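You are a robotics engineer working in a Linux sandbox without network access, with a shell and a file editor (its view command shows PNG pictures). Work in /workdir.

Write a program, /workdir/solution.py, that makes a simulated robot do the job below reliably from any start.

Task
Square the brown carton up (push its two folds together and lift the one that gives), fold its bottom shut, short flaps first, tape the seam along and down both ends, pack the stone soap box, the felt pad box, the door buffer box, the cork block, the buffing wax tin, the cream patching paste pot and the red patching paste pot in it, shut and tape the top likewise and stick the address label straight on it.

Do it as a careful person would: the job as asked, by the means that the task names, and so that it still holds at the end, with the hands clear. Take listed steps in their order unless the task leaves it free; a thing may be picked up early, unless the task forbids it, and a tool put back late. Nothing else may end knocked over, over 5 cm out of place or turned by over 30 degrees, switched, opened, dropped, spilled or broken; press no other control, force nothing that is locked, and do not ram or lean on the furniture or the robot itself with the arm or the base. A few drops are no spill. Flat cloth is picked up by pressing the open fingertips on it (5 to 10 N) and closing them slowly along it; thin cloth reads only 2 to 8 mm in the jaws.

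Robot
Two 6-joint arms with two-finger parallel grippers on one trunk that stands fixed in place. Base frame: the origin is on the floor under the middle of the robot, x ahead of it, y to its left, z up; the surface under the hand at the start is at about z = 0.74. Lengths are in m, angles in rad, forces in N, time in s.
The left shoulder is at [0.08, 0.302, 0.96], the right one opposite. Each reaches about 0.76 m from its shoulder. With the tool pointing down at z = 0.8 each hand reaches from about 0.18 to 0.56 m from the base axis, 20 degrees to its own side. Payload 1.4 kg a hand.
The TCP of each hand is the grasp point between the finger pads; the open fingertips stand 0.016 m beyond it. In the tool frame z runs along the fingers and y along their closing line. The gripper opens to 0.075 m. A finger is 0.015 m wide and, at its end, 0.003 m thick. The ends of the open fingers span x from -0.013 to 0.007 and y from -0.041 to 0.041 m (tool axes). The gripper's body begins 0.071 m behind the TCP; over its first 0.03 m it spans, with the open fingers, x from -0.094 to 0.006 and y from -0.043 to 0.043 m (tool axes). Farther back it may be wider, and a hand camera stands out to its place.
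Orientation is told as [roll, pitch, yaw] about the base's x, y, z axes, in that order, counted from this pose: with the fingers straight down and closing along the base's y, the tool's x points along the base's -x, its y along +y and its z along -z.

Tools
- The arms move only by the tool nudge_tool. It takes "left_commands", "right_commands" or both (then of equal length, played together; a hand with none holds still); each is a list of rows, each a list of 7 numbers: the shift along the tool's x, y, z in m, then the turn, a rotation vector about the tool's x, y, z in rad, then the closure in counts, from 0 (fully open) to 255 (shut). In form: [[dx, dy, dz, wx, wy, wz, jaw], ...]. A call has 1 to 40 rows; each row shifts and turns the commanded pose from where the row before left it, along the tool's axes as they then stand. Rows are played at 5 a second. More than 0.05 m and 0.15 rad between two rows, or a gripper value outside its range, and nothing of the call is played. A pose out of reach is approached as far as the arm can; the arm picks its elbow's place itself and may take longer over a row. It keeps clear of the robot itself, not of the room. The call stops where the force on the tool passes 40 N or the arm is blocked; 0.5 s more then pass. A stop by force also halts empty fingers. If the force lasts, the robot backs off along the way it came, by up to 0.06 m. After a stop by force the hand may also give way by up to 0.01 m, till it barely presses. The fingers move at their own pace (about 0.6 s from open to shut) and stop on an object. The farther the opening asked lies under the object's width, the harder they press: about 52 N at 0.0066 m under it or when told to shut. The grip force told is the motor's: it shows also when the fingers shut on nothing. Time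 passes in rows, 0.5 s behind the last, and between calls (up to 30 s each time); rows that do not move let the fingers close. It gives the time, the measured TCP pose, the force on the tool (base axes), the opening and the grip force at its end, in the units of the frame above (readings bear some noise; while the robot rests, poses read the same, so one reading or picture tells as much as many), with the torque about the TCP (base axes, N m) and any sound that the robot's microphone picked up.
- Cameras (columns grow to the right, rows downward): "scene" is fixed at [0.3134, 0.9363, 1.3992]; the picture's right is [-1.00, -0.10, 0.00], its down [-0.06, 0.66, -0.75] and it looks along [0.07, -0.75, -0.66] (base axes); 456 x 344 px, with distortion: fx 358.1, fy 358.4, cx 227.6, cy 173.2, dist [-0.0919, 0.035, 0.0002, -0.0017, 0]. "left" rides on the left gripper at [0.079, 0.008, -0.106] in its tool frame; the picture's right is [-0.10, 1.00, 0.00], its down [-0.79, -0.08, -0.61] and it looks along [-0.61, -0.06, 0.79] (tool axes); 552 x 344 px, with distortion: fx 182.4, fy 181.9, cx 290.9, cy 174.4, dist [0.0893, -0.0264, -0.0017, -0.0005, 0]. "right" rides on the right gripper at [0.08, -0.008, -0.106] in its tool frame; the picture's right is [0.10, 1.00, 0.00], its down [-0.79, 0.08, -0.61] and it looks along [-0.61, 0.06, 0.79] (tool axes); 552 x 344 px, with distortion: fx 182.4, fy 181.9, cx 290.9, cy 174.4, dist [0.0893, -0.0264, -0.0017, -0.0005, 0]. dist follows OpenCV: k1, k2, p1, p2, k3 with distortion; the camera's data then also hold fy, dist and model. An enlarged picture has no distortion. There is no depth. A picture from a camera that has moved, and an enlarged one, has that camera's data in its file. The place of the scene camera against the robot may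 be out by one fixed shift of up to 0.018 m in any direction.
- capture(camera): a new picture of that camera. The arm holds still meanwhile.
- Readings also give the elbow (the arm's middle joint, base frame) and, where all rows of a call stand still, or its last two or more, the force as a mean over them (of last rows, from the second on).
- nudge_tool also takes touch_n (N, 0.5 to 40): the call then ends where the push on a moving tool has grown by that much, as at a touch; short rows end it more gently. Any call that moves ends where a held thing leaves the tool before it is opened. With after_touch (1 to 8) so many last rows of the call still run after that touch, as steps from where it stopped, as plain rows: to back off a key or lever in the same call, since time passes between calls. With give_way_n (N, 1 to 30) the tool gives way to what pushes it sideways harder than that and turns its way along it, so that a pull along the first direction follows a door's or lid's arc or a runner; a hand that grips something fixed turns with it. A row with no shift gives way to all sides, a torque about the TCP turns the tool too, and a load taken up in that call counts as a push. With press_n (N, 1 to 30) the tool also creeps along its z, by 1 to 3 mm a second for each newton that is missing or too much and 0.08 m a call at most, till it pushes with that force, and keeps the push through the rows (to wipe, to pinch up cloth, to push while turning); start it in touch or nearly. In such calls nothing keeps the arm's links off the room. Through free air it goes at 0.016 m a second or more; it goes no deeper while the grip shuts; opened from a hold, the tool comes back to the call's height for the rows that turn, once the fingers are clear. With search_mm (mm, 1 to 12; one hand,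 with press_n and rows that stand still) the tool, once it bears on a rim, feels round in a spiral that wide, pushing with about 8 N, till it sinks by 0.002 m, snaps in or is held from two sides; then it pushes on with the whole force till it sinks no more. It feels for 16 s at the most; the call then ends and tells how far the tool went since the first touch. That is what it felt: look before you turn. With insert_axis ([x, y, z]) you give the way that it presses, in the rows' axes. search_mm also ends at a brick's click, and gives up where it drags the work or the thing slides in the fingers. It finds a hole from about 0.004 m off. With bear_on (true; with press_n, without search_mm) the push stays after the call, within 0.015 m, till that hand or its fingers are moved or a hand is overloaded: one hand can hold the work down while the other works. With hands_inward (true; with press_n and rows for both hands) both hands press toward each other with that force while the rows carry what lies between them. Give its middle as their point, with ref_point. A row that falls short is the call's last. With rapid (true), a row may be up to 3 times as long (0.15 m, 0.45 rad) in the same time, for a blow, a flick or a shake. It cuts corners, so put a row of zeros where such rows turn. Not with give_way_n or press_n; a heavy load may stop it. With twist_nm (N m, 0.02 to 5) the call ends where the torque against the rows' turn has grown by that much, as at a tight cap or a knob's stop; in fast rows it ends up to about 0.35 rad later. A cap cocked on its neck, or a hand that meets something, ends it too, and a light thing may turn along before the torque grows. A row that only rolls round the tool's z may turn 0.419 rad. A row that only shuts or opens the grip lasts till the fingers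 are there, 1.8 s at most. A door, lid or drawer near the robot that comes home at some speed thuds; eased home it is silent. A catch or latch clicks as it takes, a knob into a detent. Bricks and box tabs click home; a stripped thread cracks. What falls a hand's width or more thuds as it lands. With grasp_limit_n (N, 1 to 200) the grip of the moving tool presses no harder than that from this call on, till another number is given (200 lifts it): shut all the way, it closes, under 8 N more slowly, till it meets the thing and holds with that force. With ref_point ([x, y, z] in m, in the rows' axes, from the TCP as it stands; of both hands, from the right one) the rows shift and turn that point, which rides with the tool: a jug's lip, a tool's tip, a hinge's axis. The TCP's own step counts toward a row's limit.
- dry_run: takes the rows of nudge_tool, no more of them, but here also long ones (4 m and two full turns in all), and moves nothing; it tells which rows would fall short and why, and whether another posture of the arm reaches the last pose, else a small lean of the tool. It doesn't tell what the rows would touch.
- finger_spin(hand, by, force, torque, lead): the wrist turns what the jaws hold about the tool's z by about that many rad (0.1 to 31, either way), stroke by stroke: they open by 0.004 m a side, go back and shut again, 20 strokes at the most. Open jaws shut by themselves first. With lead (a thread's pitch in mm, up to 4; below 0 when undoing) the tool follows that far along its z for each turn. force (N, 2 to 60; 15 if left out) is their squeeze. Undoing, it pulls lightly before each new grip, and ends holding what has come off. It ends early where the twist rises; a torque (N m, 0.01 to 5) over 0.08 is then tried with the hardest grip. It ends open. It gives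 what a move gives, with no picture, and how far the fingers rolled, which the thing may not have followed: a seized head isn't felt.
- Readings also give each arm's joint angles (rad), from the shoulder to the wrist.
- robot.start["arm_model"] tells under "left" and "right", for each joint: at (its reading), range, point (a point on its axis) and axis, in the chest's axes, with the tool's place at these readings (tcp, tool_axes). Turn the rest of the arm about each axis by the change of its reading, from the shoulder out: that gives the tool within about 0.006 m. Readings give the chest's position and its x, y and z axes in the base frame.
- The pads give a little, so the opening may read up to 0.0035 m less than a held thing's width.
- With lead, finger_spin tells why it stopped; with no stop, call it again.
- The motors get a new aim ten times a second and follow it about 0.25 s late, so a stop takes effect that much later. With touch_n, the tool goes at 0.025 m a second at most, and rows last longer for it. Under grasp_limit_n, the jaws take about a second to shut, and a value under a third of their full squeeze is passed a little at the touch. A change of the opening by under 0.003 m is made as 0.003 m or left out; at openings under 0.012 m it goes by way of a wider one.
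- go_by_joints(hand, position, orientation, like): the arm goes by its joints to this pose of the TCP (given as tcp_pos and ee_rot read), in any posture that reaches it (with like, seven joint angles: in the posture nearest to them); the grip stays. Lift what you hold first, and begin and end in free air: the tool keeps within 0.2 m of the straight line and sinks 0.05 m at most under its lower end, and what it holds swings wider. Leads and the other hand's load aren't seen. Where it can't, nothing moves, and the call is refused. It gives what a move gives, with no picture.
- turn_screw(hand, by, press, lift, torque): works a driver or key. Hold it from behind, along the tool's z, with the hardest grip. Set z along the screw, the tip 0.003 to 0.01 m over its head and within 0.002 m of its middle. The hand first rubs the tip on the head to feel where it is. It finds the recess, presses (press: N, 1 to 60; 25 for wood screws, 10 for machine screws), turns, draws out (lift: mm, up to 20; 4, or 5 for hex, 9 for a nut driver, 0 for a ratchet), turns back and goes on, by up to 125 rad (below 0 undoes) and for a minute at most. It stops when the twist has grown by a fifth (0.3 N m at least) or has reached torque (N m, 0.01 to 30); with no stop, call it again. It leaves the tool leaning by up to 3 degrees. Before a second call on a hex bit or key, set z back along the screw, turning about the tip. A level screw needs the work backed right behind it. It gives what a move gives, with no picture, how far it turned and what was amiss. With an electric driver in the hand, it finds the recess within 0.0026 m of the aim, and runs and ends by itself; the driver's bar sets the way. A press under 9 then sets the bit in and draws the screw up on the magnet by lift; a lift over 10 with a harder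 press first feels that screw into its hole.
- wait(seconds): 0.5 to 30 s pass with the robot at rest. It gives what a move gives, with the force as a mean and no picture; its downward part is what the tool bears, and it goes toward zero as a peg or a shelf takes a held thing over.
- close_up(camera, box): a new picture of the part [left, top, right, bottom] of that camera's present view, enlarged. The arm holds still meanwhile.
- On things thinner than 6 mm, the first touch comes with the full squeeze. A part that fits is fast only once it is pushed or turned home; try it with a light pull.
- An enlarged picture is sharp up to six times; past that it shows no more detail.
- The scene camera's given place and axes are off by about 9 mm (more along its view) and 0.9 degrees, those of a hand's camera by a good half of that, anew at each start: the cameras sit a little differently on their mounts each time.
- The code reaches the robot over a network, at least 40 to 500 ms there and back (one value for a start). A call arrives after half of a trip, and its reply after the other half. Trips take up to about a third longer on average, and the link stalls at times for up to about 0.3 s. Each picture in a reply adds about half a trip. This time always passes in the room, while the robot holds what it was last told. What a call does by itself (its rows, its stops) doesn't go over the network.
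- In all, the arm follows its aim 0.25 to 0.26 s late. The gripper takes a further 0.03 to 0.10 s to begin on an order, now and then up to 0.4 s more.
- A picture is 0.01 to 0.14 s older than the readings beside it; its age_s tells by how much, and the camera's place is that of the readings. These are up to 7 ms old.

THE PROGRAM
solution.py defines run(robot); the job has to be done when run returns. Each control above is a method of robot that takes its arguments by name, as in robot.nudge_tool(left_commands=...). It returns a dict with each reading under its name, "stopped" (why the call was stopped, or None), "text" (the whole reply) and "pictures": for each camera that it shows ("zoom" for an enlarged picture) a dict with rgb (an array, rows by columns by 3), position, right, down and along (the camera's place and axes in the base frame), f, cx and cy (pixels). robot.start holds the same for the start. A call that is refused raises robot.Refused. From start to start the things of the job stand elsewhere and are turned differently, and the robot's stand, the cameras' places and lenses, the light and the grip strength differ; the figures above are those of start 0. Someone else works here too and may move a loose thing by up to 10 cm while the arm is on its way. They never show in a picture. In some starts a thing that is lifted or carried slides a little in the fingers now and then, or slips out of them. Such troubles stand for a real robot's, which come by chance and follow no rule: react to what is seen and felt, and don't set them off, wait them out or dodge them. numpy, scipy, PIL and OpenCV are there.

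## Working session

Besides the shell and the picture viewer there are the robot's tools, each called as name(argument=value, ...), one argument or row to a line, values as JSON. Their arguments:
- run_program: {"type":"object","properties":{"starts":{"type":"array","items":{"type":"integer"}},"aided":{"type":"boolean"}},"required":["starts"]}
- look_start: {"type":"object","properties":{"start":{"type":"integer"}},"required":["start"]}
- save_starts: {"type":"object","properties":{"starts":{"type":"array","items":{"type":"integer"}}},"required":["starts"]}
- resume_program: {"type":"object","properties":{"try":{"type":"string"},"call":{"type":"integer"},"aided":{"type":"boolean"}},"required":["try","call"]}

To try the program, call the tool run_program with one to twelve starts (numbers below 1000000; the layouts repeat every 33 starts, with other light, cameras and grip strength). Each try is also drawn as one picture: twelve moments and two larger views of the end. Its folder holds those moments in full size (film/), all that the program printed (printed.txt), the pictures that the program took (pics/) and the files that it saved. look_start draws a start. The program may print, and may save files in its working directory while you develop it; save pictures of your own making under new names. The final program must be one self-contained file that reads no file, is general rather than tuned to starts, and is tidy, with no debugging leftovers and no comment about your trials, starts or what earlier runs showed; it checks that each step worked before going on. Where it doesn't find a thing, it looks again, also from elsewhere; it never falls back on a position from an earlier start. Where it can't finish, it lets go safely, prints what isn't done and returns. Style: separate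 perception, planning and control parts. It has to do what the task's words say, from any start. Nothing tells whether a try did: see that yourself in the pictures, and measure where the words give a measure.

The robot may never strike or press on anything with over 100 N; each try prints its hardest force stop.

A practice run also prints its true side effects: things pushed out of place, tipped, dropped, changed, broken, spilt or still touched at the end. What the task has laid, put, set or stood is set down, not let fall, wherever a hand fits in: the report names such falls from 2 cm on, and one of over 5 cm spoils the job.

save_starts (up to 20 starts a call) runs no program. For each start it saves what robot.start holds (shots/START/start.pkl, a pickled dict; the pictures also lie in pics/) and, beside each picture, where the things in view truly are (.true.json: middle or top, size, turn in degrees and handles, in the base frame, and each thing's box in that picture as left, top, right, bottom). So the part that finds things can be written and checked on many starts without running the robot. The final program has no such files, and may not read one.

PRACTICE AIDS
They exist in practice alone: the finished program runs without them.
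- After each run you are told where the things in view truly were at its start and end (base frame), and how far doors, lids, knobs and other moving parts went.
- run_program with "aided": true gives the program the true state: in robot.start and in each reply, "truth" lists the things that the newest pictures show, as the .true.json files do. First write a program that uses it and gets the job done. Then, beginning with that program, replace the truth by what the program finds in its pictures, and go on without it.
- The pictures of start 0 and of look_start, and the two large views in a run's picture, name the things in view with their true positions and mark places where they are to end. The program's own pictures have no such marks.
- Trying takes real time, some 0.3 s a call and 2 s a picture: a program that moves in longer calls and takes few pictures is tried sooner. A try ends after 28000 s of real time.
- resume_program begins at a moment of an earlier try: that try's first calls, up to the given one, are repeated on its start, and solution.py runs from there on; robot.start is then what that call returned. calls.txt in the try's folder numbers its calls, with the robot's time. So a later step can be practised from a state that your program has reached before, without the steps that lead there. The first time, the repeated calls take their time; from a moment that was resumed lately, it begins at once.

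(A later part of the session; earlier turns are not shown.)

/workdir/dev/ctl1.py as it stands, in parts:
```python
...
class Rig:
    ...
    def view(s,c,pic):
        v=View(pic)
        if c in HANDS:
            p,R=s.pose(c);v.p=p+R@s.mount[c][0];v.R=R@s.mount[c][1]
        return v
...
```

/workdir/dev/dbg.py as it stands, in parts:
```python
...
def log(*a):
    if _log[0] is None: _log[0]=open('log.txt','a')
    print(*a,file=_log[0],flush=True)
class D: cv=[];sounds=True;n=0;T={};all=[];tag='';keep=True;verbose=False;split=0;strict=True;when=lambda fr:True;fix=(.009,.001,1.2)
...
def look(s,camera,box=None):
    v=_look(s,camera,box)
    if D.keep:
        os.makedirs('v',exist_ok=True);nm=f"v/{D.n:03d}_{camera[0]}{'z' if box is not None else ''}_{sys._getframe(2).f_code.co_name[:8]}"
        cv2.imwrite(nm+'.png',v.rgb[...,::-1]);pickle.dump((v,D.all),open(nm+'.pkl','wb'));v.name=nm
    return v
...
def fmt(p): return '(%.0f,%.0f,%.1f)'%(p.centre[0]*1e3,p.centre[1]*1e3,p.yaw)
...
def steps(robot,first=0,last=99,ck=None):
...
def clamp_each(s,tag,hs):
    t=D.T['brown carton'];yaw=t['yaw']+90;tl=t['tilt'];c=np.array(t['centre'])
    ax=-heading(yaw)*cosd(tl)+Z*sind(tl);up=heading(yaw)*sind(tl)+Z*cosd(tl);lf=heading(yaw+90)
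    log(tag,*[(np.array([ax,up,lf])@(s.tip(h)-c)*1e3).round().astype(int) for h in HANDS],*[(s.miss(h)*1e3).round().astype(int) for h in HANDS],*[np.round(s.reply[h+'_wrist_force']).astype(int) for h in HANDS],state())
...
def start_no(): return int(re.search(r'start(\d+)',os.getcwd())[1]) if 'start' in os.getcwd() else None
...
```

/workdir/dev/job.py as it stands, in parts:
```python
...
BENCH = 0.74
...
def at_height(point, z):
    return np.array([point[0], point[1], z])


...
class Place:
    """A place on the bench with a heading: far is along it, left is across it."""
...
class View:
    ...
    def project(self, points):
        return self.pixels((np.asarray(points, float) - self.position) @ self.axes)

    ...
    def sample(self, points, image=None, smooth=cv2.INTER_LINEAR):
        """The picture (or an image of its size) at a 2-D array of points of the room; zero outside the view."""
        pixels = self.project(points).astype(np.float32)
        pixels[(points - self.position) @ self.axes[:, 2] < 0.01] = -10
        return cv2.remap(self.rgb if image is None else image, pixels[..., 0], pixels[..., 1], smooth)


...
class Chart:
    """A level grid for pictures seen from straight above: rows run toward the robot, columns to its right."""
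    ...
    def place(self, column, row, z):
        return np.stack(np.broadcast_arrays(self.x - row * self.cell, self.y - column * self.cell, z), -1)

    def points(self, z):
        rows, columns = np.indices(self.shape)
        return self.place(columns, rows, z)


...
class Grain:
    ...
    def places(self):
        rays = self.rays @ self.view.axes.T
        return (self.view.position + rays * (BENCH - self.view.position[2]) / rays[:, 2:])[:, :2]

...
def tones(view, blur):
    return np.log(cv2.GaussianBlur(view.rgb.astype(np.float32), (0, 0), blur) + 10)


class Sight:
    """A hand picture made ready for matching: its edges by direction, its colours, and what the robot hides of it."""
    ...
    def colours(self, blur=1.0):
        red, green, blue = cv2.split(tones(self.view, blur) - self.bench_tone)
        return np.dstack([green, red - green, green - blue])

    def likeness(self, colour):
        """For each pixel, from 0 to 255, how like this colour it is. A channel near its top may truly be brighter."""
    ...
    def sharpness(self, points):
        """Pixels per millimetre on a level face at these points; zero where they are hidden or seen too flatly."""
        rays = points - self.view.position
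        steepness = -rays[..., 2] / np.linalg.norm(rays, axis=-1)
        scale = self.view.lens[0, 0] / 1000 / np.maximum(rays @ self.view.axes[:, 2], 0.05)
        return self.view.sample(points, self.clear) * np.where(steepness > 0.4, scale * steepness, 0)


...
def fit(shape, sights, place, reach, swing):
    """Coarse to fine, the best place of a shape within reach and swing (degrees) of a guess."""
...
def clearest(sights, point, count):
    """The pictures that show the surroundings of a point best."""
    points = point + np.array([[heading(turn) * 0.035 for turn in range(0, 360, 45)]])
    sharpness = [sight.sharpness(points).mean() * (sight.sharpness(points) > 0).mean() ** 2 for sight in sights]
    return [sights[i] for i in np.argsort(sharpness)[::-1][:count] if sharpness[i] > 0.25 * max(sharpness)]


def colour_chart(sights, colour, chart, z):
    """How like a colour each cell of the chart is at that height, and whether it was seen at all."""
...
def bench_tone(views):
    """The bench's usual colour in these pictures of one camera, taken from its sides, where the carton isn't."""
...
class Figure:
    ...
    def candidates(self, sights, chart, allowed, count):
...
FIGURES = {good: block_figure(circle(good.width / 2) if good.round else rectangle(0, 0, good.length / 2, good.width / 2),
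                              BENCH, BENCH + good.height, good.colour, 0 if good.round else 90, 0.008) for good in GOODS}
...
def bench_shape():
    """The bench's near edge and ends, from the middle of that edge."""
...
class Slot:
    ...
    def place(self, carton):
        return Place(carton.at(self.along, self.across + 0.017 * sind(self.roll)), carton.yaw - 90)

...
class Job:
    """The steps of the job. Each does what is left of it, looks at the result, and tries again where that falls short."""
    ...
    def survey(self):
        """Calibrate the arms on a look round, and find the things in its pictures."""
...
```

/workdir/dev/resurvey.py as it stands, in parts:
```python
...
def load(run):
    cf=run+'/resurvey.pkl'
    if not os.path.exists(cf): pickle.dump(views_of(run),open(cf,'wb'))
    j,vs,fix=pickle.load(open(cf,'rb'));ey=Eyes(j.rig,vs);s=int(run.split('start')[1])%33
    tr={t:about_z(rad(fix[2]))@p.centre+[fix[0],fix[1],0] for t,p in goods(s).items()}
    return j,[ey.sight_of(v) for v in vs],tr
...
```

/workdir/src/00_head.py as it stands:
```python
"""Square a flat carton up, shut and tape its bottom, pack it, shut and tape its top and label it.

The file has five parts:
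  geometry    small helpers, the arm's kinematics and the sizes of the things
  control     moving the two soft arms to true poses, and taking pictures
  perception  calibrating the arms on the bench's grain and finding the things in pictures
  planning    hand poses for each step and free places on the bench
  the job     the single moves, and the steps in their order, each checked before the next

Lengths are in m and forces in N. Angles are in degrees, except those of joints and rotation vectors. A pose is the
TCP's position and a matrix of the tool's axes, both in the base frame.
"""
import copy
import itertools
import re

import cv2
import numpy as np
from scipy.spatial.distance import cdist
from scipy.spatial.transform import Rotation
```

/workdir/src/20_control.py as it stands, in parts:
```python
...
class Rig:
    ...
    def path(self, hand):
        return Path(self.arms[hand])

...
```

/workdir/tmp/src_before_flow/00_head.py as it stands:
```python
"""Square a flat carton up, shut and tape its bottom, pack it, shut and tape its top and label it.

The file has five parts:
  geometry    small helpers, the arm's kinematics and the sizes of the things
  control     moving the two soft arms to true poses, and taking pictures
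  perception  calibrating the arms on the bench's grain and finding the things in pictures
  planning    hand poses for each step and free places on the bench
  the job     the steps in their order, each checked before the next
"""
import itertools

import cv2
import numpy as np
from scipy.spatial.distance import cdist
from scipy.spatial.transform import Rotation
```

```bash
cd /workdir; cat > solution.py <<'EOF'
import sys; sys.path.insert(0,'/workdir/dev')
from dbg import *
import dbg
def run(robot):
    n=start_no()
    if n==148:
        ts=Job.take_stock
        def keep(j,sights):
            pickle.dump(([(s.view,s.bench_tone) for s in sights],D.all),open('sights.pkl','wb'));return ts(j,sights)
        Job.take_stock=keep
        Job.find=lambda j,t: log('NOT FOUND',t)
        j=Job(robot);j.survey();log(*[str(t)[:5]+fmt(p) for t,p in j.places.items()],'bench',fmt(j.bench));return
    def each(s,tag,hs):
        kp=D.keep;D.keep=False;s.look('scene');D.keep=kp;clamp_each(s,tag,hs)
    steps(robot,0,2)
EOF
grep -n "def roll_steps" -B22 -A75 src/50_planning.py; grep -n "class Stations" -A32 src/50_planning.py
```

```text
175-
176-    def way(hand, *slant):
177-        return easiest(hand, ([pose(hand, *step, pitch, *slant) for step in steps]
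178-                              for pitch in (15, 25, 5, 35, -5, 45, 55, 62)), 0.2)
179-
180-    return {hand: easiest(hand, (way(hand, *slant) for slant in ((28, 18), (28, 12), (24, 10), (20, 7))), 0.01) for hand in HANDS}
181-
182-
183-def carry_steps(start, first, end, last, top):
184-    """Up from the first height to the top one, across, and down to the last."""
185-    across = 2 + int(max(norm(end.centre - start.centre) / 0.012, abs(wrap(end.yaw - start.yaw)) / 4))
186-    return ([(start, height) for height in np.arange(first, top, 0.008)] +
187-            [(start.toward(end, part), top) for part in np.linspace(0, 1, across)] +
188-            [(end, height) for height in (top, top, *np.arange(top, last - 0.002, -0.005))])
189-
190-
191-def slide_steps(carton, end):
192-    """Bottom up, the carton hangs by its walls' upper edges. Top up, it is held low and the arms only ease its weight."""
193-    height = RIM[carton.end] - BENCH - (0.017 if carton.end == 'bottom' else 0.04)
194-    return carry_steps(carton.place, height, end, height, height + 0.02)
195-
196-
197:def roll_steps(carton, end):
198-    (far, first), (far_after, last) = ROLLS[carton.end, carton.lying]
199-    return carry_steps(carton.place.moved(0, far), first, end.moved(0, far_after), last, np.hypot(first, last) + 0.02)
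200-
201-
202-class Flap:
203-    """How one hand's shut fingertips turn a flap, inward (sense 1) or outward, from the angle that it rests at to a peak.
204-
205-    The left hand takes the left short flap and the far long one. Each hand reaches in from its own side with its camera
206-    outward: that way it fits between the long flaps."""
207-
208-    def __init__(self, hand, carton, rim, short, rest, peak):
209-        self.short, self.rest, self.sense, self.full_turn = short, rest, np.sign(peak - rest), abs(peak - rest)
210-        self.aimed, self.effort = 0.0, 1.0
211-        self.end, self.aside = carton.left * SIDE[hand], carton.far
212-        if short:
213-            self.outward, self.hinge = self.end, carton.at(HALF_LENGTH * SIDE[hand], 0.02, rim - SHORT_DROP)
214-        else:
215-            self.outward, self.hinge = carton.far * SIDE[hand], carton.at(0, HALF_WIDTH * SIDE[hand], rim)
216-            if hand == 'right':
217-                self.end, self.aside = -carton.far, -carton.left
218-
219-    def touch(self, turn):
220-        """The hand's pose on the flap turned that far, and the push that usually bends it on from there."""
221-        angle = self.rest + self.sense * turn
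222-        lean, skew = (np.interp(angle, [90, 150], [38, 24]), 18) if self.short else (57, -12)
223-        axes = pointing(-Z - self.end * tand(lean) + self.aside * tand(skew), self.end)
224-        up, out = Z * cosd(angle) - self.outward * sind(angle), self.outward * cosd(angle) + Z * sind(angle)
225-        again = self.rest * self.sense > 15                  # a crease that has been bent that way before is springy for longer
226-        radius = np.interp(angle, [30, 150], [0.06, 0.054]) if self.short else 0.055 if again else 0.06
227-        point, face, lever = self.hinge + up * radius, out * self.sense, radius
228-        if self.sense * angle < 0 and self.sense > 0:
229-            point, face, lever = self.hinge + up * FLAP - Z * (FLAP - radius), self.outward, radius * cosd(angle / 2)
230-        elif self.sense < 0:
231-            point = point + face * (FLAP - radius) * tand(max(0, lean + angle))
232-        corner = np.clip(-0.02 * face @ axes, -FINGER_END, FINGER_END)
233-        shares = ([0, 38], [0, 0.9]) if again else ([0, 10, 22, 35, 70, 150], [0, 0.7, 1, 1, 0.82, 0.66])
234-        moment = np.interp(turn, *shares) * (0.29 if self.short else 0.45)
235-        slant = 0 if self.short else np.interp(angle, [20, 50], [0, 0.15])      # keeps the fingertips from sliding to the hinge
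236-        return with_point(point + face * CARD / 2, axes, TIP + corner), (up * slant - face) * moment / lever * self.effort
237-
238-    def turn_at(self, tip):
239-        """How far the flap is turned, from where the fingertips have got to."""
240-        position, axes = self.touch(self.aimed)[0]
241-        there, meant = (np.degrees(np.arctan2((self.hinge - point) @ self.outward, point[2] - self.hinge[2]))
242-                        for point in (tip, position + axes @ TIP))
243-        return self.aimed + self.sense * wrap(there - meant)
244-
245-
246-class Brace(Flap):
247-    """While one long flap is turned alone, the other hand pushes back on the opposite wall, lest the carton slide."""
248-
249-    def __init__(self, hand, carton, rim, flap):
250-        super().__init__(hand, carton, rim, False, 0, flap.full_turn)
251-        self.flap = flap
252-
253-    def touch(self, turn):
254-        return shifted(super().touch(0)[0], -Z * 0.07), -self.outward * 0.8 * max(0, self.flap.touch(turn)[1] @ self.outward)
255-
256-    def turn_at(self, tip):
257-        return self.aimed
258-
259-
260-class Grasp:
261-    """The left hand on a good. The good squares itself to the jaws as they shut, so that roll and askew don't last.
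262-
263-    turn is from the good's length to the hand's heading, and shift is along that from its middle to the fingers."""
264-
265-    def __init__(self, good, turn, pitch, shift, roll=0.0, askew=0.0):
266-        self.good, self.turn, self.pitch, self.shift, self.roll, self.askew = good, turn, pitch, shift, roll, askew
267-        self.span = good.length if turn % 180 == 90 else good.width
268-        self.spare = (good.length + good.width - self.span - self.span * tand(abs(askew))) / 2 - abs(shift)      # to its end
269-        self.opening = min(OPEN, self.span / cosd(askew) + 0.014 * tand(abs(askew)) + 0.02)
270-
271-    def taking(self, place):
272-        point = at_height(place.centre + heading(place.yaw + self.turn) * self.shift, BENCH + self.good.height - HOLD_DEPTH)
42:class Stations:
43-    """Where the carton stands for each step: in reach of both arms, between the bench's edge and the leaflet."""
44-
45-    def __init__(self, bench, front):
46-        edge = bench.centre[0]
47-        out, back = np.clip(edge - 0.3, 0, 0.03), np.clip(0.61 - front, 0, 0.03)
48-        self.flat = Place((0.46 - back, -0.015), 0)
49-        self.fold = Place((0.42 + out, 0), 14)
50-        self.tape = {end: Place((0.445 + out / 3 - back / 3, -0.03), yaw) for end, yaw in (('bottom', 49), ('top', 46))}
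51-        self.pack = Place((0.425 + out, 0.03), 25)
52-        self.lying = self.pack.moved(0, 0.025)
53-        self.labels = [Place((0.44 + out / 3, 0.07), yaw) for yaw in (5, -15)]
54-        self.room = Block(Place((0.45, 0.005), 0), 0.24, 0.3, RIM['top'] + FLAP)
55-        spots = [at_height((x, y), BENCH) for x in np.arange(0.36, 0.62, 0.02) for y in np.arange(0.26, 0.64, 0.02)]
56-        self.spots = sorted((spot for spot in spots if bench.inside(spot) > 0.05), key=lambda spot: norm(spot[:2] - (0.42, 0.36)))
57-
58-
59-def ease(hand, pose):
60-    """How far a pose is from the arm's limits, or its camera from the robot and the bench; under zero it can't be had."""
61-    camera = pose[0] + pose[1] @ CAMERA_CUBE
62-    room = min(TRUNK.distances(camera) - 0.03, SHOULDERS[hand].distances(camera) - 0.03, camera[2] - BENCH - 0.022)
63-    return min(reach_margin(hand, pose), 10 * room)
64-
65-
66-def easiest(hand, ways, enough=0.15):
67-    """The first of these ways (lists of poses) that the arm follows with ease, or else the one it follows best."""
68-    best, most = None, -np.inf
69-    for way in ways:
70-        margin = min(ease(hand, pose) for pose in way)
71-        if margin > most:
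72-            best, most = way, margin
73-        if margin > enough:
74-            break
```

run_program(
  starts=[148,155],
  aided=true,
)

```text
start 148: the program ran to its end; ended at 65 s after 50 calls; force stops 0; side effects: none; picture: runs/130_start148/film.png
truly, at the start (base frame, m): brown carton middle [0.303, 0.145, 0.742], turned -89.0 degrees; stone soap box middle [0.44, 0.48, 0.754], turned 20.0 degrees; brown carton inside top [0.258, 0.144, 0.818], turned -89.0 degrees; felt pad box middle [0.552, 0.476, 0.756], turned 111.0 degrees; door buffer box middle [0.438, 0.384, 0.752], turned -170.0 degrees; cork block middle [0.341, 0.526, 0.753], turned 36.0 degrees; buffing wax tin middle [0.345, 0.356, 0.755], turned -159.0 degrees; patching paste pot middle [0.623, 0.335, 0.76], turned -117.0 degrees; patching paste pot middle [0.571, 0.22, 0.76], turned -13.0 degrees; address label middle [0.517, -0.384, 0.815], turned -82.0 degrees; brown carton back wall middle [0.307, -0.005, 0.751], turned to 178.0 degrees (shut 90.0, open 0.0); brown carton back bottom flap middle [0.218, -0.007, 0.751], turned to 0.0 degrees (shut 90.0, open 0.0); brown carton back top flap middle [0.395, -0.003, 0.751], turned to 0.0 degrees (shut 90.0, open 0.0); brown carton front bottom flap middle [0.214, 0.143, 0.742], turned to 0.0 degrees (shut 90.0, open 0.0); brown carton left wall middle [0.302, 0.18, 0.748], turned to 2.0 degrees (shut 90.0, open 0.0); brown carton left bottom flap middle [0.217, 0.178, 0.748], turned to 0.0 degrees (shut 90.0, open 0.0)
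truly, at the end (base frame, m): brown carton middle [0.303, 0.145, 0.742], turned -89.0 degrees; stone soap box middle [0.44, 0.48, 0.754], turned 20.0 degrees; brown carton inside top [0.258, 0.144, 0.818], turned -89.0 degrees; felt pad box middle [0.552, 0.476, 0.756], turned 111.0 degrees; door buffer box middle [0.438, 0.384, 0.752], turned -170.0 degrees; cork block middle [0.341, 0.526, 0.753], turned 36.0 degrees; buffing wax tin middle [0.345, 0.356, 0.755], turned -159.0 degrees; patching paste pot middle [0.623, 0.335, 0.76], turned -117.0 degrees; patching paste pot middle [0.571, 0.22, 0.76], turned -13.0 degrees; address label middle [0.517, -0.384, 0.815], turned -82.0 degrees; brown carton left wall middle [0.302, 0.18, 0.748], turned to 2.0 degrees (shut 90.0, open 0.0); brown carton left bottom flap middle [0.217, 0.178, 0.748], turned to 0.0 degrees (shut 90.0, open 0.0); red tape gun middle [0.404, -0.219, 0.769], turned 7.0 degrees; brown carton left top flap middle [0.387, 0.182, 0.748], turned to 0.0 degrees (shut 90.0, open 0.0); brown carton front bottom flap middle [0.214, 0.143, 0.742], turned to 0.0 degrees (shut 90.0, open 0.0); brown carton front top flap middle [0.392, 0.147, 0.742], turned to 0.0 degrees (shut 90.0, open 0.0)
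truly, parts that move: brown carton back wall turns from 90 (shut) to 0 (open) degrees: 178 at the start, 178 to 178 on the way, 178 at the end; brown carton back bottom flap turns from 90 (shut) to 0 (open) degrees: 0 at the start, 0 to 0 on the way, 0 at the end; brown carton back top flap turns from 90 (shut) to 0 (open) degrees: 0 at the start, 0 to 0 on the way, 0 at the end; brown carton front bottom flap turns from 90 (shut) to 0 (open) degrees: 0 at the start, 0 to 0 on the way, 0 at the end; brown carton left wall turns from 90 (shut) to 0 (open) degrees: 2 at the start, 2 to 2 on the way, 2 at the end; brown carton left bottom flap turns from 90 (shut) to 0 (open) degrees: 0 at the start, 0 to 0 on the way, 0 at the end; brown carton left top flap turns from 90 (shut) to 0 (open) degrees: 0 at the start, 0 to 0 on the way, 0 at the end; brown carton front top flap turns from 90 (shut) to 0 (open) degrees: 0 at the start, 0 to 0 on the way, 0 at the end

start 155: the program ran to its end; ended at 286 s after 131 calls; force stops 0; side effects: none; picture: runs/130_start155/film.png
truly, at the start (base frame, m): stone soap box middle [0.344, 0.462, 0.754], turned -29.0 degrees; brown carton inside top [0.44, 0.155, 0.818], turned -90.0 degrees; felt pad box middle [0.49, 0.51, 0.756], turned 140.0 degrees; door buffer box middle [0.671, 0.221, 0.752], turned 13.0 degrees; cork block middle [0.662, 0.002, 0.753], turned 145.0 degrees; buffing wax tin middle [0.456, 0.381, 0.755], turned -111.0 degrees; patching paste pot middle [0.62, 0.431, 0.76], turned -41.0 degrees; patching paste pot middle [0.502, 0.306, 0.76], turned 99.0 degrees; address label middle [0.56, -0.365, 0.815], turned -90.0 degrees; brown carton back bottom flap middle [0.396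, 0.005, 0.751], turned to 0.0 degrees (shut 90.0, open 0.0); brown carton front bottom flap middle [0.396, 0.155, 0.742], turned to 0.0 degrees (shut 90.0, open 0.0); brown carton left bottom flap middle [0.4, 0.19, 0.748], turned to 0.0 degrees (shut 90.0, open 0.0); brown carton back wall middle [0.485, 0.005, 0.751], turned to 178.0 degrees (shut 90.0, open 0.0); brown carton left wall middle [0.485, 0.19, 0.748], turned to 2.0 degrees (shut 90.0, open 0.0); brown carton back top flap middle [0.574, 0.005, 0.751], turned to 0.0 degrees (shut 90.0, open 0.0); brown carton front top flap middle [0.574, 0.155, 0.742], turned to 0.0 degrees (shut 90.0, open 0.0)
truly, at the end (base frame, m): brown carton middle [0.462, 0.072, 0.742], turned -86.0 degrees; stone soap box middle [0.344, 0.462, 0.754], turned -29.0 degrees; brown carton inside top [0.418, 0.069, 0.818], turned -86.0 degrees; felt pad box middle [0.49, 0.51, 0.756], turned 140.0 degrees; door buffer box middle [0.378, 0.362, 0.752], turned 11.0 degrees; cork block middle [0.542, 0.383, 0.753], turned 99.0 degrees; buffing wax tin middle [0.456, 0.381, 0.755], turned -111.0 degrees; patching paste pot middle [0.62, 0.431, 0.76], turned -41.0 degrees; patching paste pot middle [0.502, 0.306, 0.76], turned 99.0 degrees; address label middle [0.56, -0.365, 0.815], turned -90.0 degrees; brown carton back bottom flap middle [0.373, 0.072, 0.895], turned to 0.0 degrees (shut 90.0, open 0.0); brown carton left bottom flap middle [0.37, 0.181, 0.819], turned to -0.0 degrees (shut 90.0, open 0.0); brown carton back wall middle [0.462, 0.078, 0.895], turned to 87.6 degrees (shut 90.0, open 0.0); brown carton left wall middle [0.454, 0.187, 0.819], turned to 92.4 degrees (shut 90.0, open 0.0); brown carton right bottom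 flap middle [0.385, -0.042, 0.819], turned to 0.0 degrees (shut 90.0, open 0.0); brown carton back top flap middle [0.551, 0.085, 0.895], turned to 0.0 degrees (shut 90.0, open 0.0)
truly, parts that move: brown carton back bottom flap turns from 90 (shut) to 0 (open) degrees: 0 at the start, 0 to 0 on the way, 0 at the end; brown carton front bottom flap turns from 90 (shut) to 0 (open) degrees: 0 at the start, 0 to 0.1 on the way, 0.1 at the end; brown carton left bottom flap turns from 90 (shut) to 0 (open) degrees: 0 at the start, 0 to 0 on the way, -0 at the end; brown carton back wall turns from 90 (shut) to 0 (open) degrees: 178 at the start, 45 to 178 on the way, 87.6 at the end; brown carton left wall turns from 90 (shut) to 0 (open) degrees: 2 at the start, 2 to 135 on the way, 92.4 at the end; brown carton back top flap turns from 90 (shut) to 0 (open) degrees: 0 at the start, 0 to 0 on the way, 0 at the end; brown carton front top flap turns from 90 (shut) to 0 (open) degrees: 0 at the start, 0 to 0 on the way, 0 at the end; brown carton left top flap turns from 90 (shut) to 0 (open) degrees: 0 at the start, 0 to 0 on the way, 0 at the end
```

```bash
cd /workdir; cat runs/130_start148/log.txt; cat runs/130_start155/log.txt | tail -12; sed -n 150,181p src/50_planning.py; grep -n "ROLLS\|SQUEEZE" src/*.py | head; cat > dev/t_cork.py <<'EOF'
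import sys,pickle
sys.path.insert(0,'/workdir/dev')
from job import *
import job
vs,T=pickle.load(open('/workdir/runs/130_start148/sights.pkl','rb'))
S=[Sight(v,b) for v,b in vs]
cork=[g for g in GOODS if 'cork' in g.name][0]
chart=Chart((0.18, 0.86), (-0.25, 0.72), 0.004)
F=FIGURES[cork];al=lambda p:np.ones(np.shape(p)[:-1],bool)
for f in F.candidates(S,chart,al,8): print(f.place.centre.round(3),round(f.place.yaw),round(f.score,2),round(f.edges,2),round(f.colours,2),round(f.in_view,2))
p=np.array([.345,.526,BENCH+cork.height])
for s in clearest(S,p,6):
    u=s.view.project(p).astype(int);c=s.colours(2.5)[u[1],u[0]]
    sp=cv2.GaussianBlur(np.abs(tones(s.view, 0.6) - tones(s.view, 1.5))[..., 1], (0, 0), 1.6)[u[1],u[0]]
    print(s.view.camera,u,c.round(2),sp.round(3),s.likeness('cork')[u[1],u[0]],s.bench_tone.round(2))
EOF
python3 dev/t_cork.py
```

```text
NOT FOUND cork block
NOT FOUND buffing wax tin
NOT FOUND flat
label(507,-380,8.0) door (423,387,10.3) gun(429,-203,7.2) red p(557,223,0.0) stone(426,484,19.8) cream(608,339,0.0) felt (538,480,-69.1) bench (346,54,-0.2)
#83  found True (664,3,57.8)
#83 SEARCH cork block
#86  found True (661,5,67.6)
#95 lift cork bloc True w44 turn0 p48 r-16 a-30 s0
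CKPT 01 call 100 t 200.6
#103 still flat 1.07/v0.82 (484,76,1.0) d2,0 z0
#108 still flat 1.10/v0.84 (467,5,1.7) d21,2 z0
#115 push_folds -0.0013 False z-1.5 [ 3 30 14] s305 W=2.0 |[464, 73, 742] y-88 t0
#118 still flat 1.14/v0.81 (463,-6,3.2) d12,2 z0
#123 push_folds -0.0013 True z-1.4 [3 1 0] s349 [ 6 12 13] s317 W=51.4 |[463, 80, 742] y-87 t0
#131 t=285 see<raise_walls bottom lying (461,76,4.2) s2 0.76/e0.62/v0.91 err(-5,2,0.2) |[464, 71, 742] y-86 t0
CKPT 02 call 131 t 285.1
    return lambda angle: pose(angle, pitch)


def corner_way(hand, carton, shears):
    """The hand's open fingers inside a blunt corner of the standing tube's flaps, while it swings through these shears."""
    outward, end = unit(carton.corner(shears[0])) * SIDE[hand], carton.place.left * SIDE[hand]
    reaches = [norm(carton.corner(shear)) - 0.004 - 0.014 / tand(45 - shear / 2) for shear in shears]
    points = [carton.place.at(z=RIM['bottom'] + FLAP) + outward * reach for reach in [reaches[0] - 0.018] + reaches]

    def way(pitch):
        axes = pointing(-Z - end * tand(18) + carton.place.far * tand(pitch), end)
        return [with_point(point, axes, TIP - Z * 0.028) for point in points]

    return easiest(hand, map(way, (0, 8, 16, 24)))


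def clamp_ways(steps):
    """Both hands' ways to carry the carton clamped by its end walls; each step is a place and a height between them.

    Only a corner of each hand's shut fingertips touches, so that the carton swings freely on them."""
    def pose(hand, place, height, pitch, lean, spin):
        inward, ahead = -SIDE[hand] * place.left, place.far * cosd(pitch) + Z * sind(pitch)
        axes = pointing(place.far * sind(pitch) - Z * cosd(pitch) + inward * tand(lean), inward * tand(spin) - ahead)
        point = place.at(SIDE[hand] * (HALF_LENGTH + CARD / 2 + FINGER_END[1]), 0, BENCH + height)
        return with_point(point, axes, TIP + X * FINGER_END[0])

    def way(hand, *slant):
        return easiest(hand, ([pose(hand, *step, pitch, *slant) for step in steps]
                              for pitch in (15, 25, 5, 35, -5, 45, 55, 62)), 0.2)

    return {hand: easiest(hand, (way(hand, *slant) for slant in ((28, 18), (28, 12), (24, 10), (20, 7))), 0.01) for hand in HANDS}

src/50_planning.py:31:SQUEEZE, TUBE_SQUEEZE = 8, 6      # how hard the carton is clamped between both hands
src/50_planning.py:38:ROLLS = {('bottom', True): ((-0.039, 0.072), (-0.006, 0.165)), ('bottom', False): ((-0.057, 0.108), (-0.018, 0.135)),
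src/50_planning.py:198:    (far, first), (far_after, last) = ROLLS[carton.end, carton.lying]
src/60_job.py:175:        squeeze, across = TUBE_SQUEEZE if carton.is_tube() else SQUEEZE, Z if carton.lying else carton.place.far
[0.327 0.531 0.74 ] -53 0.97 0.47 0.75 0.86
[0.194 0.679 0.74 ] 194 0.33 0.17 0.25 0.87
[0.793 0.551 0.74 ] -60 0.24 0.3 0.16 0.99
[ 0.667 -0.076  0.74 ] 16 0.29 0.23 0.22 0.94
[0.637 0.129 0.74 ] -47 0.24 0.15 0.18 1.0
[0.828 0.553 0.74 ] 172 0.21 0.23 0.15 1.0
[0.43  0.389 0.74 ] 8 0.42 0.44 0.3 1.0
[ 0.667 -0.022  0.74 ] 21 0.28 0.22 0.2 0.96
left [284  43] [-0.39  0.07 -0.04] 0.211 254 [5.21 5.03 4.72]
left [302 162] [-0.32  0.04 -0.06] 0.169 254 [5.21 5.03 4.72]
left [277  82] [-0.32  0.05 -0.04] 0.168 254 [5.21 5.03 4.72]
left [118  28] [-0.39  0.08 -0.01] 0.147 252 [5.21 5.03 4.72]
left [549 249] [-0.63  0.1  -0.01] 0.186 232 [5.21 5.03 4.72]
```

```bash
cd /workdir; grep -n "class Bench" -A14 src/*.py; grep -n "BENCH_HALF" src/00_head.py src/1*.py | head -3; grep -n "class Chart" -A22 src/*.py; cat > dev/t_bench.py <<'EOF'
import sys,pickle
sys.path.insert(0,'/workdir/dev')
from job import *
import job
vs,T=pickle.load(open('/workdir/runs/130_start148/sights.pkl','rb'))
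S=[Sight(v,b) for v,b in vs]
ch=Chart((0.0,0.9),(-0.8,0.8),0.002)
pts=ch.points(BENCH);tot=np.zeros((*ch.shape,3));W=np.zeros(ch.shape)
for s in S:
    w=s.sharpness(pts)**3;tot+=w[...,None]*s.view.sample(pts,s.view.rgb.astype(np.float32));W+=w
im=(tot/np.maximum(W,1e-9)[...,None]).astype(np.uint8)
lk=colour_chart(S,'bench',ch,BENCH)[0]
cv2.imwrite('/workdir/tmp/m.png',np.vstack([im[...,::-1],np.dstack([lk*255]*3).astype(np.uint8)]))
marks = (0.22, 0.45), (0.22, 0.25), (0.22, -0.35), (0.45, 0.65), (0.45, -0.65)
ss=[sight for mark in marks for sight in clearest(S, at_height(mark, BENCH), 2)]
for x in np.arange(0.14,0.39,0.02):
    f=fit(bench_shape(),ss,Place((x,0.04),0),0.02,3);print(f.place.centre.round(3),round(f.place.yaw,1),round(f.score,2),round(f.edges,2),round(f.colours,2),round(f.in_view,2))
EOF
python3 dev/t_bench.py; ls runs/*/sights.pkl runs/*/*.pkl | grep -v ck_ | head -50; grep -h "bench (" runs/1[01]*/log.txt runs/12*/log.txt | sed 's/.*bench/bench/' | sort | uniq | tr '\n' ' '
```

```text
src/15_things.py:45:class Bench(Place):
src/15_things.py-46-    """The bench, from the middle of its near edge."""
src/15_things.py-47-
src/15_things.py-48-    def inside(self, points):
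src/15_things.py-49-        """How far points lie inside its near edge and its ends."""
src/15_things.py-50-        return np.minimum((points - self.centre) @ self.far, BENCH_HALF - np.abs((points - self.centre) @ self.left))
src/15_things.py-51-
src/15_things.py-52-
src/15_things.py-53-class Block:
src/15_things.py-54-    """An upright box on the bench that the arms keep clear of; its upright edges may be rounded."""
src/15_things.py-55-
src/15_things.py-56-    def __init__(self, place, half_left, half_far, top, rounding=0.0):
src/15_things.py-57-        self.place, self.half, self.top, self.rounding = place, np.array([half_left, half_far]), top, rounding
src/15_things.py-58-
src/15_things.py-59-    def level_distances(self, points):
src/15_things.py:22:BENCH_HALF, BOARD_LENGTH, BOARD_LEAN, BOARD_TOP = 0.654, 0.42, 0.135, BENCH + 0.265
src/15_things.py:50:        return np.minimum((points - self.centre) @ self.far, BENCH_HALF - np.abs((points - self.centre) @ self.left))
src/30_calibration.py:9:class Chart:
src/30_calibration.py-10-    """A level grid for pictures seen from straight above: rows run toward the robot, columns to its right."""
src/30_calibration.py-11-
src/30_calibration.py-12-    def __init__(self, xs, ys, cell):
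src/30_calibration.py-13-        self.x, self.y, self.cell = xs[1], ys[1], cell
src/30_calibration.py-14-        self.shape = int((xs[1] - xs[0]) / cell), int((ys[1] - ys[0]) / cell)
src/30_calibration.py-15-
src/30_calibration.py-16-    def place(self, column, row, z):
src/30_calibration.py-17-        return np.stack(np.broadcast_arrays(self.x - row * self.cell, self.y - column * self.cell, z), -1)
src/30_calibration.py-18-
src/30_calibration.py-19-    def points(self, z):
src/30_calibration.py-20-        rows, columns = np.indices(self.shape)
src/30_calibration.py-21-        return self.place(columns, rows, z)
src/30_calibration.py-22-
src/30_calibration.py-23-
src/30_calibration.py-24-def lit(view):
src/30_calibration.py-25-    """The pixels that aren't the black of the fingers or of the label feeder."""
src/30_calibration.py-26-    value = cv2.GaussianBlur(view.rgb.max(2), (0, 0), 1)
src/30_calibration.py-27-    return value > 0.5 * np.percentile(value, 75)
src/30_calibration.py-28-
src/30_calibration.py-29-
src/30_calibration.py-30-class Grain:
src/30_calibration.py-31-    """Spots of the bench's grain in one hand picture: their places as first guessed, their looks and their rays."""
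[0.12  0.053 0.74 ] 0.1 0.56 0.38 0.34 0.18
[0.182 0.051 0.74 ] 0.5 0.72 0.49 0.47 0.22
[0.182 0.051 0.74 ] 0.5 0.72 0.49 0.47 0.22
[0.182 0.051 0.74 ] 0.5 0.72 0.49 0.47 0.22
[0.2   0.049 0.74 ] 0.9 0.65 0.38 0.54 0.24
[0.272 0.053 0.74 ] -0.5 0.61 0.34 0.53 0.27
[0.288 0.053 0.74 ] -0.2 0.68 0.39 0.58 0.29
[0.305 0.054 0.74 ] -0.5 0.7 0.39 0.61 0.32
[0.305 0.054 0.74 ] -0.5 0.7 0.39 0.61 0.32
[0.347 0.054 0.74 ] -0.2 0.64 0.37 0.54 0.37
[0.344 0.054 0.74 ] -0.5 0.65 0.37 0.54 0.37
[0.344 0.054 0.74 ] -0.5 0.65 0.37 0.54 0.37
[0.361 0.057 0.74 ] -0.7 0.58 0.34 0.48 0.39
runs/004_start0/log.pkl
runs/005_start0/fit.pkl
runs/005_start0/log.pkl
runs/005_start0/matches.pkl
runs/005_start0/shots.pkl
runs/005_start17/fit.pkl
runs/005_start17/log.pkl
runs/005_start17/matches.pkl
runs/005_start17/shots.pkl
runs/005_start9/fit.pkl
runs/005_start9/log.pkl
runs/005_start9/matches.pkl
runs/005_start9/shots.pkl
runs/032_start0/shots.pkl
runs/032_start17/shots.pkl
runs/032_start22/shots.pkl
runs/032_start30/shots.pkl
runs/032_start5/shots.pkl
runs/032_start9/shots.pkl
runs/035_start9/p.pkl
runs/084_start33/resurvey.pkl
runs/084_start36/resurvey.pkl
runs/084_start39/resurvey.pkl
runs/084_start43/resurvey.pkl
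runs/085_start44/resurvey.pkl
runs/085_start49/resurvey.pkl
runs/085_start51/resurvey.pkl
runs/085_start55/resurvey.pkl
runs/091_start59/resurvey.pkl
runs/091_start60/resurvey.pkl
runs/091_start62/resurvey.pkl
runs/091_start65/resurvey.pkl
runs/130_start148/sights.pkl
runs/130_start148/sights.pkl
bench (188,-51,0.1) bench (191,58,1.6) bench (227,1,0.3) bench (232,-1,0.1) bench (233,-2,0.0) bench (233,44,0.1) bench (234,-103,0.7) bench (234,-57,-2.0) bench (235,-58,-2.1) bench (236,3,1.4) bench (241,-51,0.7) bench (243,1,1.8) bench (244,-56,-2.1) bench (245,-2,-0.4) bench (248,2,0.5) bench (251,-108,-0.9) bench (253,49,-0.2) bench (278,-5,-0.4) bench (279,-5,-0.3) bench (289,1,0.9) bench (289,2,0.9) bench (294,44,0.1) bench (296,44,0.1) bench (297,-49,0.0) bench (297,-50,-0.1) bench (299,-6,-1.6) bench (300,7,2.5) bench (302,-96,0.7) bench (304,-97,0.6) bench (304,-97,0.7) bench (329,65,2.5) bench (330,64,2.5) 
```

View /workdir/tmp/m.png

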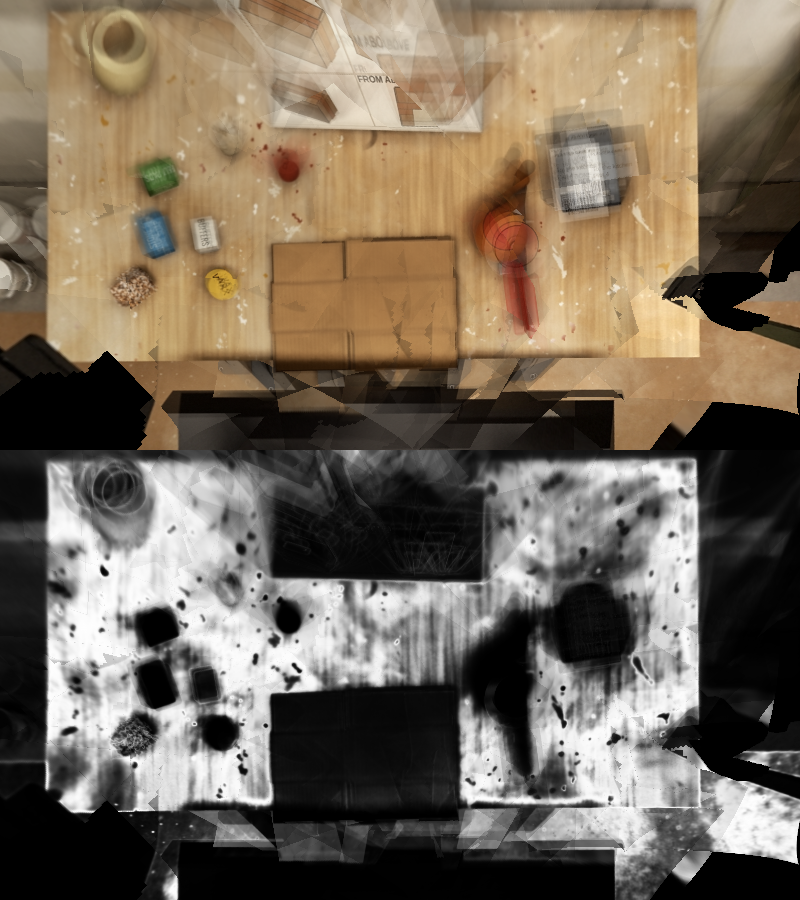

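```bash
cd /workdir; ls dev tmp | tr '\n' ' '; grep -l "take_stock\|find_bench" dev/*.py; python3 - <<'EOF'
import pickle,sys,glob
sys.path.insert(0,'/workdir/dev')
for f in ['runs/084_start33/resurvey.pkl']:
    try:
        d=pickle.load(open(f,'rb'));print(type(d),len(d),[type(x) for x in d][:5])
    except Exception as e: print(e)
EOF
du -sh tmp/* | sort -h | tail -8
```

```text
dev: __pycache__ aligned.pkl build.py cal2.py cal3.py cal4.py cal5.py cal6.py calib_fit.py calib_study.py calposes.pkl cam0.py cf.py ctl0.py ctl1.py dbg.py dbg_old.py dry.py dryall.py drys.py ds.py e1.py ed.py final_v1.py fr_fit.py g62.py gen_cal.py gen_cal2.py ins.py job.py kin.py kp_fit.py l.sh lay.py layouts.py lg.sh mos.py ortho_all.py ov.py plot_lay.py q.sh resurvey.py s_d1.py s_d2.py s_gun.py s_lab.py s_look.py s_one.py s_one2.py s_pack.py s_pack2.py s_pack3.py s_pack4.py s_roll.py s_t5.py s_t6.py s_t7.py s_t8.py s_tape.py s_tape2.py s_tape3.py s_tape4.py search_gun.py servo_fit.py slots.py slots2.py slots3.py t.py t1.py t2.py t3.py t4.py t5.py t6.py t7.py t8.py t_align.py t_b.py t_bench.py t_cart.py t_cork.py t_cv.py t_det.py t_fl.py t_ov.py t_p.py t_q.py t_s2.py t_seat.py tp.py zfit.py  tmp: 50_pinch.py 60_pinch.py a.png b.png cal0.pkl cal17.pkl cal22.pkl cal30.pkl cal5.pkl cal9.pkl d1.txt d2.txt full0.pkl full17.pkl full22.pkl full30.pkl full5.pkl full9.pkl g30.png g5.png lay0.png lay1.png m.png m0.png m148.png m155.png m2.png mos0.png mos1.png mos2.png s0_left.png s0_right.png s0_scene.png src_before_flow dev/final_v1.py
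dev/job.py
<class 'tuple'> 3 [<class 'job.Job'>, <class 'list'>, <class 'tuple'>]
41M	tmp/full30.pkl
42M	tmp/cal0.pkl
42M	tmp/cal5.pkl
42M	tmp/full17.pkl
43M	tmp/cal9.pkl
43M	tmp/full0.pkl
43M	tmp/full5.pkl
45M	tmp/full9.pkl
```

```bash
cd /workdir; cat dev/resurvey.py; sed -n 1,25p dev/t_det.py; cat dev/t_b.py; ls -la dev/aligned.pkl runs/08[45]*/resurvey.pkl | head -4; ls runs/084_start33 runs/084_start33/v | head -30; ls runs/*/ -d | wc -l; find runs -name "surv*.pkl" -o -name "views*.pkl" | head -40
```

```text
from dbg import *
import glob,re
from s_d2 import goods
ST=pickle.load(open('/workdir/shots/0/start.pkl','rb'))
def views_of(run):
    "the survey's whole hand pictures, placed by the calibration"
    f=glob.glob(run+'/ck_00.pkl')+glob.glob(run+'/ck_survey.pkl');j,n,T,al,*fix=pickle.load(open(f[0],'rb'));vs=[]
    for p in sorted(glob.glob(run+'/pics/*.png')):
        k,cam=os.path.basename(p)[:-4].split('_')[:2]
        if cam not in HANDS or not 0<int(k)<=50: continue
        d=json.load(open(p[:-4]+'.json'));L=j.rig.lenses[cam];d['rgb']=cv2.imread(p)[...,::-1]
        if abs(d['f']-L.lens[0,0])>1: continue
        v=View(d,cam);v.lens,v.distortion=L.lens,L.distortion;a=j.rig.arms[cam]
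        m=Arm(cam,ST).mount;R=v.axes@m[1].T;v.joints=solve_arm(cam,(v.position-R@m[0],R))[0];v.loads=[];v.opening=OPEN;a.place_camera(v);v.k=int(k);vs.append(v)
    for v in vs:
        o=min((w for w in vs if w.camera!=v.camera),key=lambda w:abs(w.k-v.k-(1 if v.camera=='left' else -1)));v.other_arm=arm_balls(o.camera,o.tool,hand_hull(OPEN))
    c=Calibration(j.rig.arms);c.SPREAD=c.SPREAD/10
    for v in vs: c.add(v)
    c.solve()
    return j,vs,(fix[0] if fix else D.fix)
def load(run):
    cf=run+'/resurvey.pkl'
    if not os.path.exists(cf): pickle.dump(views_of(run),open(cf,'wb'))
    j,vs,fix=pickle.load(open(cf,'rb'));ey=Eyes(j.rig,vs);s=int(run.split('start')[1])%33
    tr={t:about_z(rad(fix[2]))@p.centre+[fix[0],fix[1],0] for t,p in goods(s).items()}
    return j,[ey.sight_of(v) for v in vs],tr
RUNS=sorted({r.split('start')[1]:r for r in sorted(os.path.dirname(f) for f in glob.glob('/workdir/runs/0[89]*/ck_00.pkl')+glob.glob('/workdir/runs/0[89]*/ck_survey.pkl'))}.values())
def one(run):
    try: j,S,tr=load(run)
    except Exception as e: return run[-11:]+repr(e)
    o=run[-11:]
    for g in GOODS:
        C=FIGURES[g].candidates(S,Chart((0.18,0.86),(-0.25,0.72),0.004),0,6)
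        if g not in tr: o+=' ?';continue
        t=[c.score for c in C if norm(c.place.centre-tr[g])<.035];f=[c for c in C if all(norm(c.place.centre-p)>.035 for p in tr.values())]
        o+=' %s %.2f/%.2f'%(g.colour[:4],max(t+[0]),max([c.score for c in f]+[0]))
    return o
if __name__=='__main__':
    import multiprocessing as mp
    cv2.setNumThreads(1)
    for o in mp.Pool(2).imap(one,[r for r in RUNS if len(sys.argv)<2 or any(a in r for a in sys.argv[1:])]): print(o,flush=True)
from ds import *
AL=pickle.load(open('aligned.pkl','rb'));R={k:[] for k in FIGURES};ims=[]
for f in surveys():
    j,A=load(f);S=sights_of(j);P=AL[f];P['flat']=Place(P['flat'].at(-.075),P['flat'].yaw);o=f[18:25];t=time.time()
    for k,F in FIGURES.items():
        ch=Chart((.22,.82),(-.1,.66),.004) if k in [g.name for g in GOODS] else Chart((.22,.78),(-.65,-.05),.004) if k!='flat' else Chart((.1,.8),(-.4,.5),.006)
        C=F.candidates(S,ch,0,2 if k=='flat' else 6);d=[norm(c.place.centre-P[k].centre) for c in C];i=int(np.argmin(d));c=C[i];e=c.place.centre-P[k].centre
        other=max([x.score for x,dd in zip(C,d) if dd>.02]+[0])
        R[k].append([e@P[k].far*1e3,e@P[k].left*1e3,wrap(c.place.yaw-P[k].yaw,180)*(F.swing>0),c.edges,c.colours,c.score,other,c.score-other])
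        if d[i]>.005 or other>c.score-.1: o+=f' {k[:5]}:{d[i]*1e3:.0f}mm {c.score:.2f}/{other:.2f}'
    print(o,'%.0fs'%(time.time()-t))
for k,r in R.items():
    r=np.array(r);print('%-6s'%k[:6],'mean',r[:,:3].mean(0).round(1),'max',np.abs(r[:,:3]).max(0).round(1),'edges %.2f-%.2f col %.2f-%.2f score>%.2f other<%.2f gap %.2f'%(r[:,3].min(),r[:,3].max(),r[:,4].min(),r[:,4].max(),r[:,5].min(),r[:,6].max(),r[:,7].min()))
from dbg import *
import glob
for f in sorted(glob.glob('../runs/08[3457]_*/ck_0[0]*.pkl')):
    j=pickle.load(open(f,'rb'))[0];b=j.hands.blocks.get('board');print(f.split('/')[2][4:],int(f.split('/')[2][9:])%33,b and round(b.front,3),round(j.bench.centre[0],3),end=' | ')
-rw-r--r-- 1 agent agent    21806 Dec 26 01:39 dev/aligned.pkl
-rw-r--r-- 1 agent agent 15347219 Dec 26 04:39 runs/084_start33/resurvey.pkl
-rw-r--r-- 1 agent agent 15342281 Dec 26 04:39 runs/084_start36/resurvey.pkl
-rw-r--r-- 1 agent agent 15915592 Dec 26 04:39 runs/084_start39/resurvey.pkl
runs/084_start33:
calls.txt
ck_00.pkl
ck_01.pkl
ck_02.pkl
film
film.png
log.txt
pics
printed.txt
resurvey.pkl
solution.py
v

runs/084_start33/v:
053_r_still_th.pkl
053_r_still_th.png
066_l_still_th.pkl
066_l_still_th.png
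067_r_still_th.pkl
067_r_still_th.png
070_l_still_th.pkl
070_l_still_th.png
071_r_still_th.pkl
071_r_still_th.png
073_l_still_th.pkl
073_l_still_th.png
074_r_still_th.pkl
074_r_still_th.png
077_l_still_th.pkl
205
```

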